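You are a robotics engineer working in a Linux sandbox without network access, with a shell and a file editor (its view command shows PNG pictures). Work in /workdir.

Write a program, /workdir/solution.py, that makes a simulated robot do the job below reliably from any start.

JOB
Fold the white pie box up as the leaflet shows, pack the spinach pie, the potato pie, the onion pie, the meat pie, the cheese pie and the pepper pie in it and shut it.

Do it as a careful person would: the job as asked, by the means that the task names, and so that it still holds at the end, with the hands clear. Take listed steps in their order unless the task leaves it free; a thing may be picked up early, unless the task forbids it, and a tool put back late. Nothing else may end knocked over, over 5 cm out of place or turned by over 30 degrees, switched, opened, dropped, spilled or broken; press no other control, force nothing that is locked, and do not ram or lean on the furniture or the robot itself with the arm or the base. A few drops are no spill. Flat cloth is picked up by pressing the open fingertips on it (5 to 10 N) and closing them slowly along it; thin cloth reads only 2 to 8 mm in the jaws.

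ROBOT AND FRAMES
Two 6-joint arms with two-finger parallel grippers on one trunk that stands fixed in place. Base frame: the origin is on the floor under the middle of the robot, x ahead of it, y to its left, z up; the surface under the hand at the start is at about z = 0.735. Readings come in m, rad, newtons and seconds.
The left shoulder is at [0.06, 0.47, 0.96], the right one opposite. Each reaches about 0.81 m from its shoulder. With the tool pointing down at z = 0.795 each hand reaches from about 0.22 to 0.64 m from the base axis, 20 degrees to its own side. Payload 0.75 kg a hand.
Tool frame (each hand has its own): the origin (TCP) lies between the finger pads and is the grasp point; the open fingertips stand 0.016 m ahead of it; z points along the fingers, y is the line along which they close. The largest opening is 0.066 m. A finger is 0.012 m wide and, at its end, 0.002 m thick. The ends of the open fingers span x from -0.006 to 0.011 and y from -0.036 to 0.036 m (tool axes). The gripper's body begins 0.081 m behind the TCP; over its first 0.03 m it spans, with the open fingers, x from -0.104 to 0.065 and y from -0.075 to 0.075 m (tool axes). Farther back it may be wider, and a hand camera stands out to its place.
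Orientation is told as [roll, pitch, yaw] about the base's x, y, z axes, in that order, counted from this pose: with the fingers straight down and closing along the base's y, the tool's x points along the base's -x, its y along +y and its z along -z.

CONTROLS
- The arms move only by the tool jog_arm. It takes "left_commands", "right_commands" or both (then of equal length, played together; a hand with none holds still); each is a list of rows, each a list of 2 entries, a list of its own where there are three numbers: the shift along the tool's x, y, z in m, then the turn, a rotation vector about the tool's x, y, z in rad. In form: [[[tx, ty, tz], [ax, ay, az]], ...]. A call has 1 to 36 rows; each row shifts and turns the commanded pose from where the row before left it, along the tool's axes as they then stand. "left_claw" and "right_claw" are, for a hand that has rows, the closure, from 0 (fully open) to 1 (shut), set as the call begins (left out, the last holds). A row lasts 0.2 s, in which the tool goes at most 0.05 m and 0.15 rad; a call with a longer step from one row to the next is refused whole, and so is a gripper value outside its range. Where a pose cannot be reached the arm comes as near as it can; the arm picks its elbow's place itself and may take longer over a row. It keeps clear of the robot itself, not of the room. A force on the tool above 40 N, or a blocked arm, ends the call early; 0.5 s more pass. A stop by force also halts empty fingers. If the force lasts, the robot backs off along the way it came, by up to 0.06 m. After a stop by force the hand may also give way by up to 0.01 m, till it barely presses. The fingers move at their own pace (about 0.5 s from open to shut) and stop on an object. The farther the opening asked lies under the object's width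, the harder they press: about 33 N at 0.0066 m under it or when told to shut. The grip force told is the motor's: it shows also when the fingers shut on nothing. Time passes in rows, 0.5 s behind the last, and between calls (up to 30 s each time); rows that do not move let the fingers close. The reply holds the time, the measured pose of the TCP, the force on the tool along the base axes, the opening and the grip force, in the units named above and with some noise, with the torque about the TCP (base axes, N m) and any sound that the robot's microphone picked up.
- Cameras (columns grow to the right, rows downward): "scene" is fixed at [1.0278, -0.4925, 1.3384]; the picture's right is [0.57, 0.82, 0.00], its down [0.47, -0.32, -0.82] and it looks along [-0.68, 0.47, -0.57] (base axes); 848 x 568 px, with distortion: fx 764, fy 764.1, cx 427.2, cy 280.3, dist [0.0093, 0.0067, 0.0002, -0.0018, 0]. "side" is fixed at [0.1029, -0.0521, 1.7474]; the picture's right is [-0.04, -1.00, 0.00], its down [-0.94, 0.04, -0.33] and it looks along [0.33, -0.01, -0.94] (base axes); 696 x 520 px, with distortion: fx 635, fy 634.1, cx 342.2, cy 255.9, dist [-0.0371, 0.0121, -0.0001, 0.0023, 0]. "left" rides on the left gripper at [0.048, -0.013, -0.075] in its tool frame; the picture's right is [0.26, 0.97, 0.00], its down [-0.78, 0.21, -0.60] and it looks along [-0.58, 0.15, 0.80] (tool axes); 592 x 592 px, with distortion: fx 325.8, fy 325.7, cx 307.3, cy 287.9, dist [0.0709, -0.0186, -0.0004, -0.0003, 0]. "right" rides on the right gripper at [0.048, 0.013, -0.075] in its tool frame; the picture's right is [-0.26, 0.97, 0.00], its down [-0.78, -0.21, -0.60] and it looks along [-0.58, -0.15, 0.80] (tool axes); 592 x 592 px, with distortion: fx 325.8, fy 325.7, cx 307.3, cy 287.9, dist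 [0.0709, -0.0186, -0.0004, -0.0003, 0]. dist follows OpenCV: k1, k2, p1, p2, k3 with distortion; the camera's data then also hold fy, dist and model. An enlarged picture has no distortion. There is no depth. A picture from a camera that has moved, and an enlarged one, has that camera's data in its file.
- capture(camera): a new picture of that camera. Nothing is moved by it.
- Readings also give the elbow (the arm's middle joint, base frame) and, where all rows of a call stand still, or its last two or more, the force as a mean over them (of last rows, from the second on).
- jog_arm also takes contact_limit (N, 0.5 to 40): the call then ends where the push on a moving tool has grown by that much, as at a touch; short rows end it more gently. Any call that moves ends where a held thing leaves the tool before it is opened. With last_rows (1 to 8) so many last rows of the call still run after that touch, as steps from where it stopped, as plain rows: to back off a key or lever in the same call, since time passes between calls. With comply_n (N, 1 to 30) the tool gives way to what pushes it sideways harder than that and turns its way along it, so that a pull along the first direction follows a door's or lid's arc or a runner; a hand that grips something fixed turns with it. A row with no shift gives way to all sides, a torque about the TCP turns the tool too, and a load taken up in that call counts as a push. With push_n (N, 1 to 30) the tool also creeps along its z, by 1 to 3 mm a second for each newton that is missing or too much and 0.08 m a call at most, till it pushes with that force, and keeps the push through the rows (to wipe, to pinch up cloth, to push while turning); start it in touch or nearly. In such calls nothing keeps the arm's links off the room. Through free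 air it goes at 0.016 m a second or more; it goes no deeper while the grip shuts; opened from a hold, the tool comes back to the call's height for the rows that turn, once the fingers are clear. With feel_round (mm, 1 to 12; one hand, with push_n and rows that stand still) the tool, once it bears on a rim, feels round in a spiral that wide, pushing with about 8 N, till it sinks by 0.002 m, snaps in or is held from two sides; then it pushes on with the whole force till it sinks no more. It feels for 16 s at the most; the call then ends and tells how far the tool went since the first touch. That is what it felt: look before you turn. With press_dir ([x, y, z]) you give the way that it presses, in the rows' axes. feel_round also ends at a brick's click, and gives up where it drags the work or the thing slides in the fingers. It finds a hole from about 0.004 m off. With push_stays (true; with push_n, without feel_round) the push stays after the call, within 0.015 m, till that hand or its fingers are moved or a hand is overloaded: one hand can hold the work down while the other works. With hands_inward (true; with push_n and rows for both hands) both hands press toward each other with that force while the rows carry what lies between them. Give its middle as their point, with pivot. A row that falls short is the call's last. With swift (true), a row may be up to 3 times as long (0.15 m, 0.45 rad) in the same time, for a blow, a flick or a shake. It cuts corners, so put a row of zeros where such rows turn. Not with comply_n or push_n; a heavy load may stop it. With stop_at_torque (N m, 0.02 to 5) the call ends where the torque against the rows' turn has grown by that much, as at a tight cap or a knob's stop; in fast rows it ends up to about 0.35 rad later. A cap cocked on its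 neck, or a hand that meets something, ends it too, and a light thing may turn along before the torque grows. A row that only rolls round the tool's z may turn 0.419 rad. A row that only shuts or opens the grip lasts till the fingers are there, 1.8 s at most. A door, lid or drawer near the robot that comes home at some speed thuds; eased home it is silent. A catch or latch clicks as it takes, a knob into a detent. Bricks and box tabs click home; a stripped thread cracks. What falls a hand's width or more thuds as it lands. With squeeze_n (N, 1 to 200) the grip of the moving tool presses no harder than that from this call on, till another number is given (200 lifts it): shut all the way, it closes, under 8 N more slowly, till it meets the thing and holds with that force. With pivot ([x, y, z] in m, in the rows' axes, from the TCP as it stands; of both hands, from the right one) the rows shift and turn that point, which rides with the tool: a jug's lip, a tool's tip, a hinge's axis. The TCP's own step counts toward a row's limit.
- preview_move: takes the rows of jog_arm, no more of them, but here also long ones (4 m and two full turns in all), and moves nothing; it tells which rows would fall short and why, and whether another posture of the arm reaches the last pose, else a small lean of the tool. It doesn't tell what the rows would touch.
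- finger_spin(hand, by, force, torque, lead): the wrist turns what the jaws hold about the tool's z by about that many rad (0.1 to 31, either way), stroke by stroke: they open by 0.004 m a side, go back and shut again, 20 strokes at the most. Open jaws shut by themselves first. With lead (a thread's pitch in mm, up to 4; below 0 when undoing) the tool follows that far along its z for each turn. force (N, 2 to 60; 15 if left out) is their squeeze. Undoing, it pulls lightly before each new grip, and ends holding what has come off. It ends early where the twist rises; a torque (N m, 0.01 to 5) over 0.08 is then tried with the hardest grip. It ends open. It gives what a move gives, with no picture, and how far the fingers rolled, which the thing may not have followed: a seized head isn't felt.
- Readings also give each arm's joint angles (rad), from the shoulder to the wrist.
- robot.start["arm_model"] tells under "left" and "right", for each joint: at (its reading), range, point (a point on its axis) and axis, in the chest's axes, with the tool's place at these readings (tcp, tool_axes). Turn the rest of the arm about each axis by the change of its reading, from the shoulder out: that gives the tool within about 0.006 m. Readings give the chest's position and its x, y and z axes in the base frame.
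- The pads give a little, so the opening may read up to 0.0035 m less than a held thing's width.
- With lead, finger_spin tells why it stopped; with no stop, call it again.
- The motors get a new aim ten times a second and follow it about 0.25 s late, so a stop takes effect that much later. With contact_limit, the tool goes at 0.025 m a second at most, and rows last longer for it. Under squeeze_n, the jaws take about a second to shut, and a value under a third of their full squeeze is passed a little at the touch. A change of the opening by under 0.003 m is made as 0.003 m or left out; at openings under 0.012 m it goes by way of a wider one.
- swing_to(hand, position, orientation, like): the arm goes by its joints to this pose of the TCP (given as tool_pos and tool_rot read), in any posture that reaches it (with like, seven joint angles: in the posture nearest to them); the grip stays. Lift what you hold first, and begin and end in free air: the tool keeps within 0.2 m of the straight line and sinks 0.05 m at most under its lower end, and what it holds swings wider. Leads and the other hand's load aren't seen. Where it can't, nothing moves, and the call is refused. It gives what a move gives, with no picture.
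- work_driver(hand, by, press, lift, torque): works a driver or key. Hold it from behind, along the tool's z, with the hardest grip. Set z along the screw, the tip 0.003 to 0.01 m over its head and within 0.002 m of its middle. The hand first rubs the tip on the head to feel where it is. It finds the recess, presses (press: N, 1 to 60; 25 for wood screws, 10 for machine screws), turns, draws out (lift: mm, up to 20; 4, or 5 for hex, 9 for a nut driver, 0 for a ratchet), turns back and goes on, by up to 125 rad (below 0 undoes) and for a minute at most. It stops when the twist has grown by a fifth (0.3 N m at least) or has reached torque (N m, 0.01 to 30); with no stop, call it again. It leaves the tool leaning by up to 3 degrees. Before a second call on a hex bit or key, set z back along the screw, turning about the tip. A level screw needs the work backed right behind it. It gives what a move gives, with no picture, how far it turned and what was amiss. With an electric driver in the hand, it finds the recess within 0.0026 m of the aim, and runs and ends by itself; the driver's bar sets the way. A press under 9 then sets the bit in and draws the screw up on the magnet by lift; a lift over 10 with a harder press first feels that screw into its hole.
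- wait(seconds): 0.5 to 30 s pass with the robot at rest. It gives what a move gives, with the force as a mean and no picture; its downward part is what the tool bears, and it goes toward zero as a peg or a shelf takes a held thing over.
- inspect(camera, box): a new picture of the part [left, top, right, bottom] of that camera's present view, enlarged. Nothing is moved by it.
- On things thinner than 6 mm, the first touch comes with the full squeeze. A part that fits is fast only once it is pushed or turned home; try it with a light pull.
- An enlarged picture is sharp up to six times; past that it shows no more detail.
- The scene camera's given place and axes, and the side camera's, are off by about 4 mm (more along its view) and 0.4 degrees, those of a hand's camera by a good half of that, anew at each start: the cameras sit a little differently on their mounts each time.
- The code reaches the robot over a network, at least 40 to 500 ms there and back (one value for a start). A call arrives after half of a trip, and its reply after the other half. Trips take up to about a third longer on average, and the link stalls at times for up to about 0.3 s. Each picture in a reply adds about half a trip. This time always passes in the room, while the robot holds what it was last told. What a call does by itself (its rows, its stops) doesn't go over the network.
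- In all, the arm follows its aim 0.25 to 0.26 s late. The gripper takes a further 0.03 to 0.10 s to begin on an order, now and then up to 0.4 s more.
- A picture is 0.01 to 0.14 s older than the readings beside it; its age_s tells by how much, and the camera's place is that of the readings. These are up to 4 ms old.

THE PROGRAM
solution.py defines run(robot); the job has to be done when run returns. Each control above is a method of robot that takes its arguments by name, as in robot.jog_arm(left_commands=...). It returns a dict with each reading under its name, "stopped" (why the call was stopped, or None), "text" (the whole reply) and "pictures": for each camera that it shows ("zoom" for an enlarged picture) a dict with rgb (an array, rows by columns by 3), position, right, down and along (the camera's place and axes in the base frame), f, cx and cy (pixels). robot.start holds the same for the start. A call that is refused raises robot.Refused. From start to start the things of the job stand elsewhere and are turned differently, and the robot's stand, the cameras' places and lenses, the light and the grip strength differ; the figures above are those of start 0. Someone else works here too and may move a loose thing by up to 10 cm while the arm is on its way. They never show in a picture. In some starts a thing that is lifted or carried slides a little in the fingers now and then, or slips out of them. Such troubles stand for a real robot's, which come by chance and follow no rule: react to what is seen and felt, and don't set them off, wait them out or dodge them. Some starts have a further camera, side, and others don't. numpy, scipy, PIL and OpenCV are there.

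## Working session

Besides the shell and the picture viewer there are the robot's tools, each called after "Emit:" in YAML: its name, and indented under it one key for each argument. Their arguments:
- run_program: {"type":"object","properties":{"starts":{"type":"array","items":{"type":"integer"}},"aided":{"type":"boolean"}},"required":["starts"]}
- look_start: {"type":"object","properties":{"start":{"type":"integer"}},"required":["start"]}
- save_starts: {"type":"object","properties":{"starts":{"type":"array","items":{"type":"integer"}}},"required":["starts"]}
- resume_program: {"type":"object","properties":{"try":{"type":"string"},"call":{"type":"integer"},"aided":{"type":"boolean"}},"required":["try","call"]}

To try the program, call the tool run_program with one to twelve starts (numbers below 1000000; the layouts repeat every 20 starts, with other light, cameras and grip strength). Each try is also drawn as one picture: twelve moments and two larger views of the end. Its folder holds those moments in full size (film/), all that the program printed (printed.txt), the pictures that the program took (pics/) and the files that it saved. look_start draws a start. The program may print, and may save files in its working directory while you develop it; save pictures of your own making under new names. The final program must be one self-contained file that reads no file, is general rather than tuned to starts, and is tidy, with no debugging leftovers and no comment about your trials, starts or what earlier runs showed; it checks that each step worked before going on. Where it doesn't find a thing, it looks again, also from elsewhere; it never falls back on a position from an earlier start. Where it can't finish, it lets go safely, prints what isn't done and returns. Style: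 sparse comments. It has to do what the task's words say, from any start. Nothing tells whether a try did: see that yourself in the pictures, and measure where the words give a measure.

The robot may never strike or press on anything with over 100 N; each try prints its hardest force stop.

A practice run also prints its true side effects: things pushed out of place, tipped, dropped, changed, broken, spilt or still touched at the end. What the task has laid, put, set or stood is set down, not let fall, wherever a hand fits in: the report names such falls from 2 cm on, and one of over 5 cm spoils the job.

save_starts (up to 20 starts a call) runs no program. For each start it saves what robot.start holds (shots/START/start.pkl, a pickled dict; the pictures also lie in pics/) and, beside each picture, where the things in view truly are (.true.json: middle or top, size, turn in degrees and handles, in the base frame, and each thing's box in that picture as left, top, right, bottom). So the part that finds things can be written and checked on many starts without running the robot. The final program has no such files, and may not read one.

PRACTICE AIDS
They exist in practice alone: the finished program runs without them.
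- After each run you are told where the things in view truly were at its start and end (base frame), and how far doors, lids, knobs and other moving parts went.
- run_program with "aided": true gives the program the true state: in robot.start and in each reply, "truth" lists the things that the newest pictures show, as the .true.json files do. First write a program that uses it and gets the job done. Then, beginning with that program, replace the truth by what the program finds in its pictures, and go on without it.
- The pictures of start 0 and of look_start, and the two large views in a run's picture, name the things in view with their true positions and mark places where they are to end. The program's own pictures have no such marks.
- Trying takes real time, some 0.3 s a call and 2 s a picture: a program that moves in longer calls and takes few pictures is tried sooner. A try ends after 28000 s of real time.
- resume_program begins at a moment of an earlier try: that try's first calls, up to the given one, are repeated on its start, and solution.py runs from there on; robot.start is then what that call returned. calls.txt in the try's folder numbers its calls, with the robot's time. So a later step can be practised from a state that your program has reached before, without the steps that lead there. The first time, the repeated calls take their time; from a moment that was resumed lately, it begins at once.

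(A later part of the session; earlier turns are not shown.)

View /tmp/m321.png

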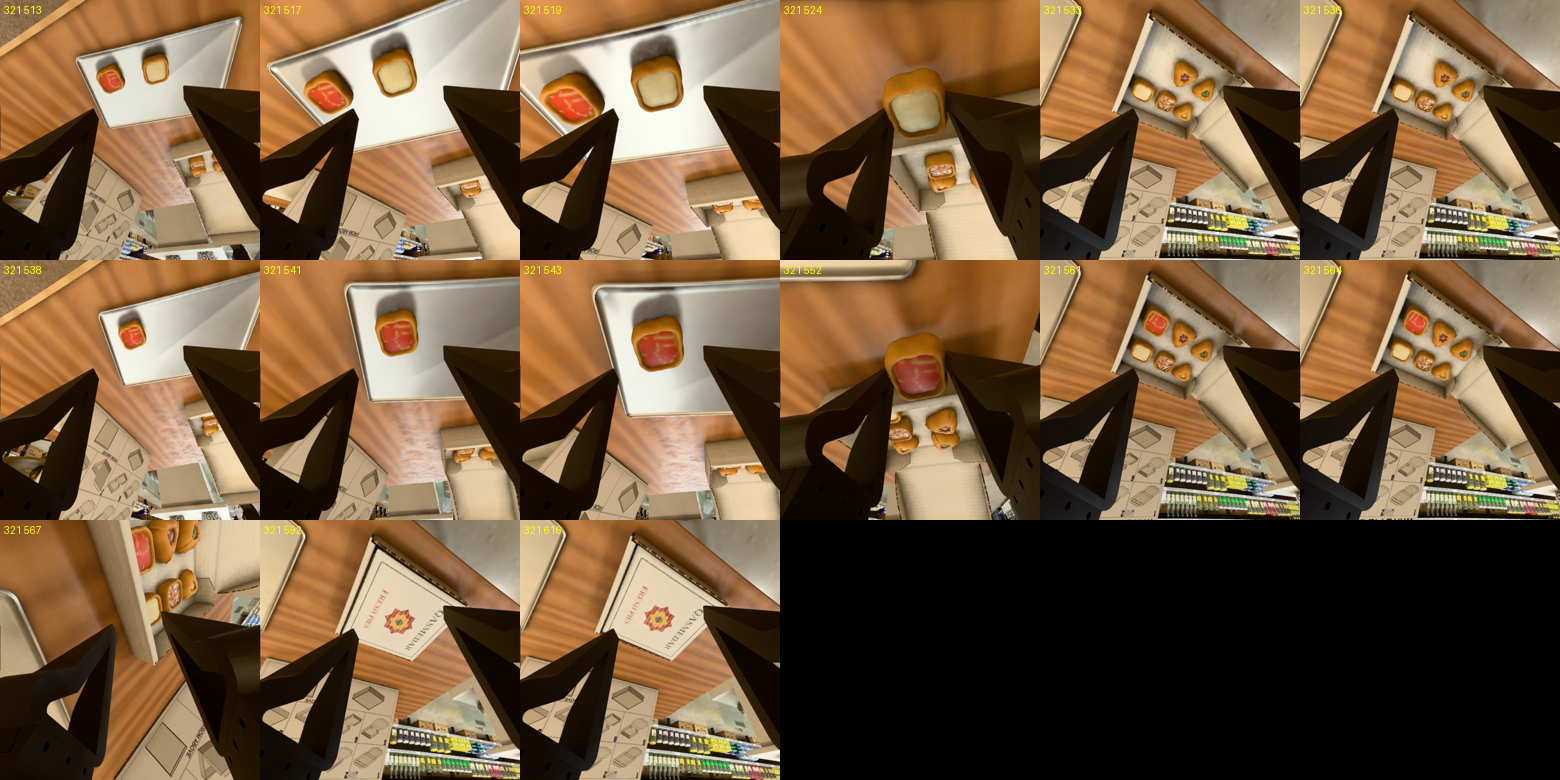

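View /tmp/mab.png

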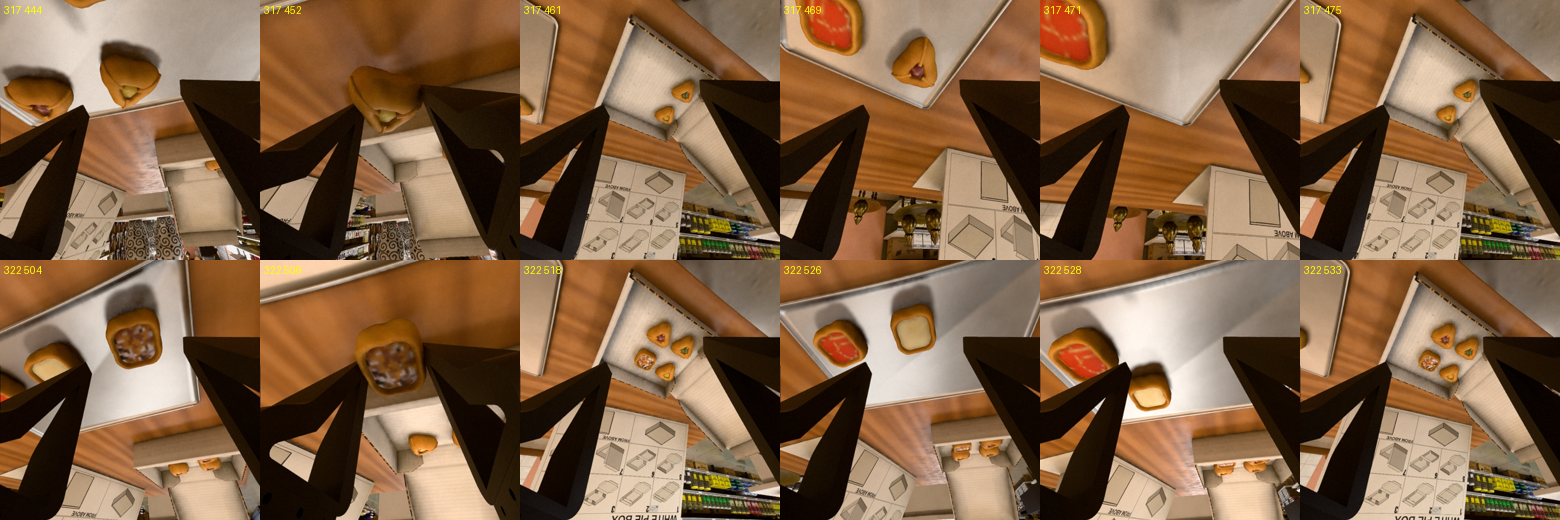

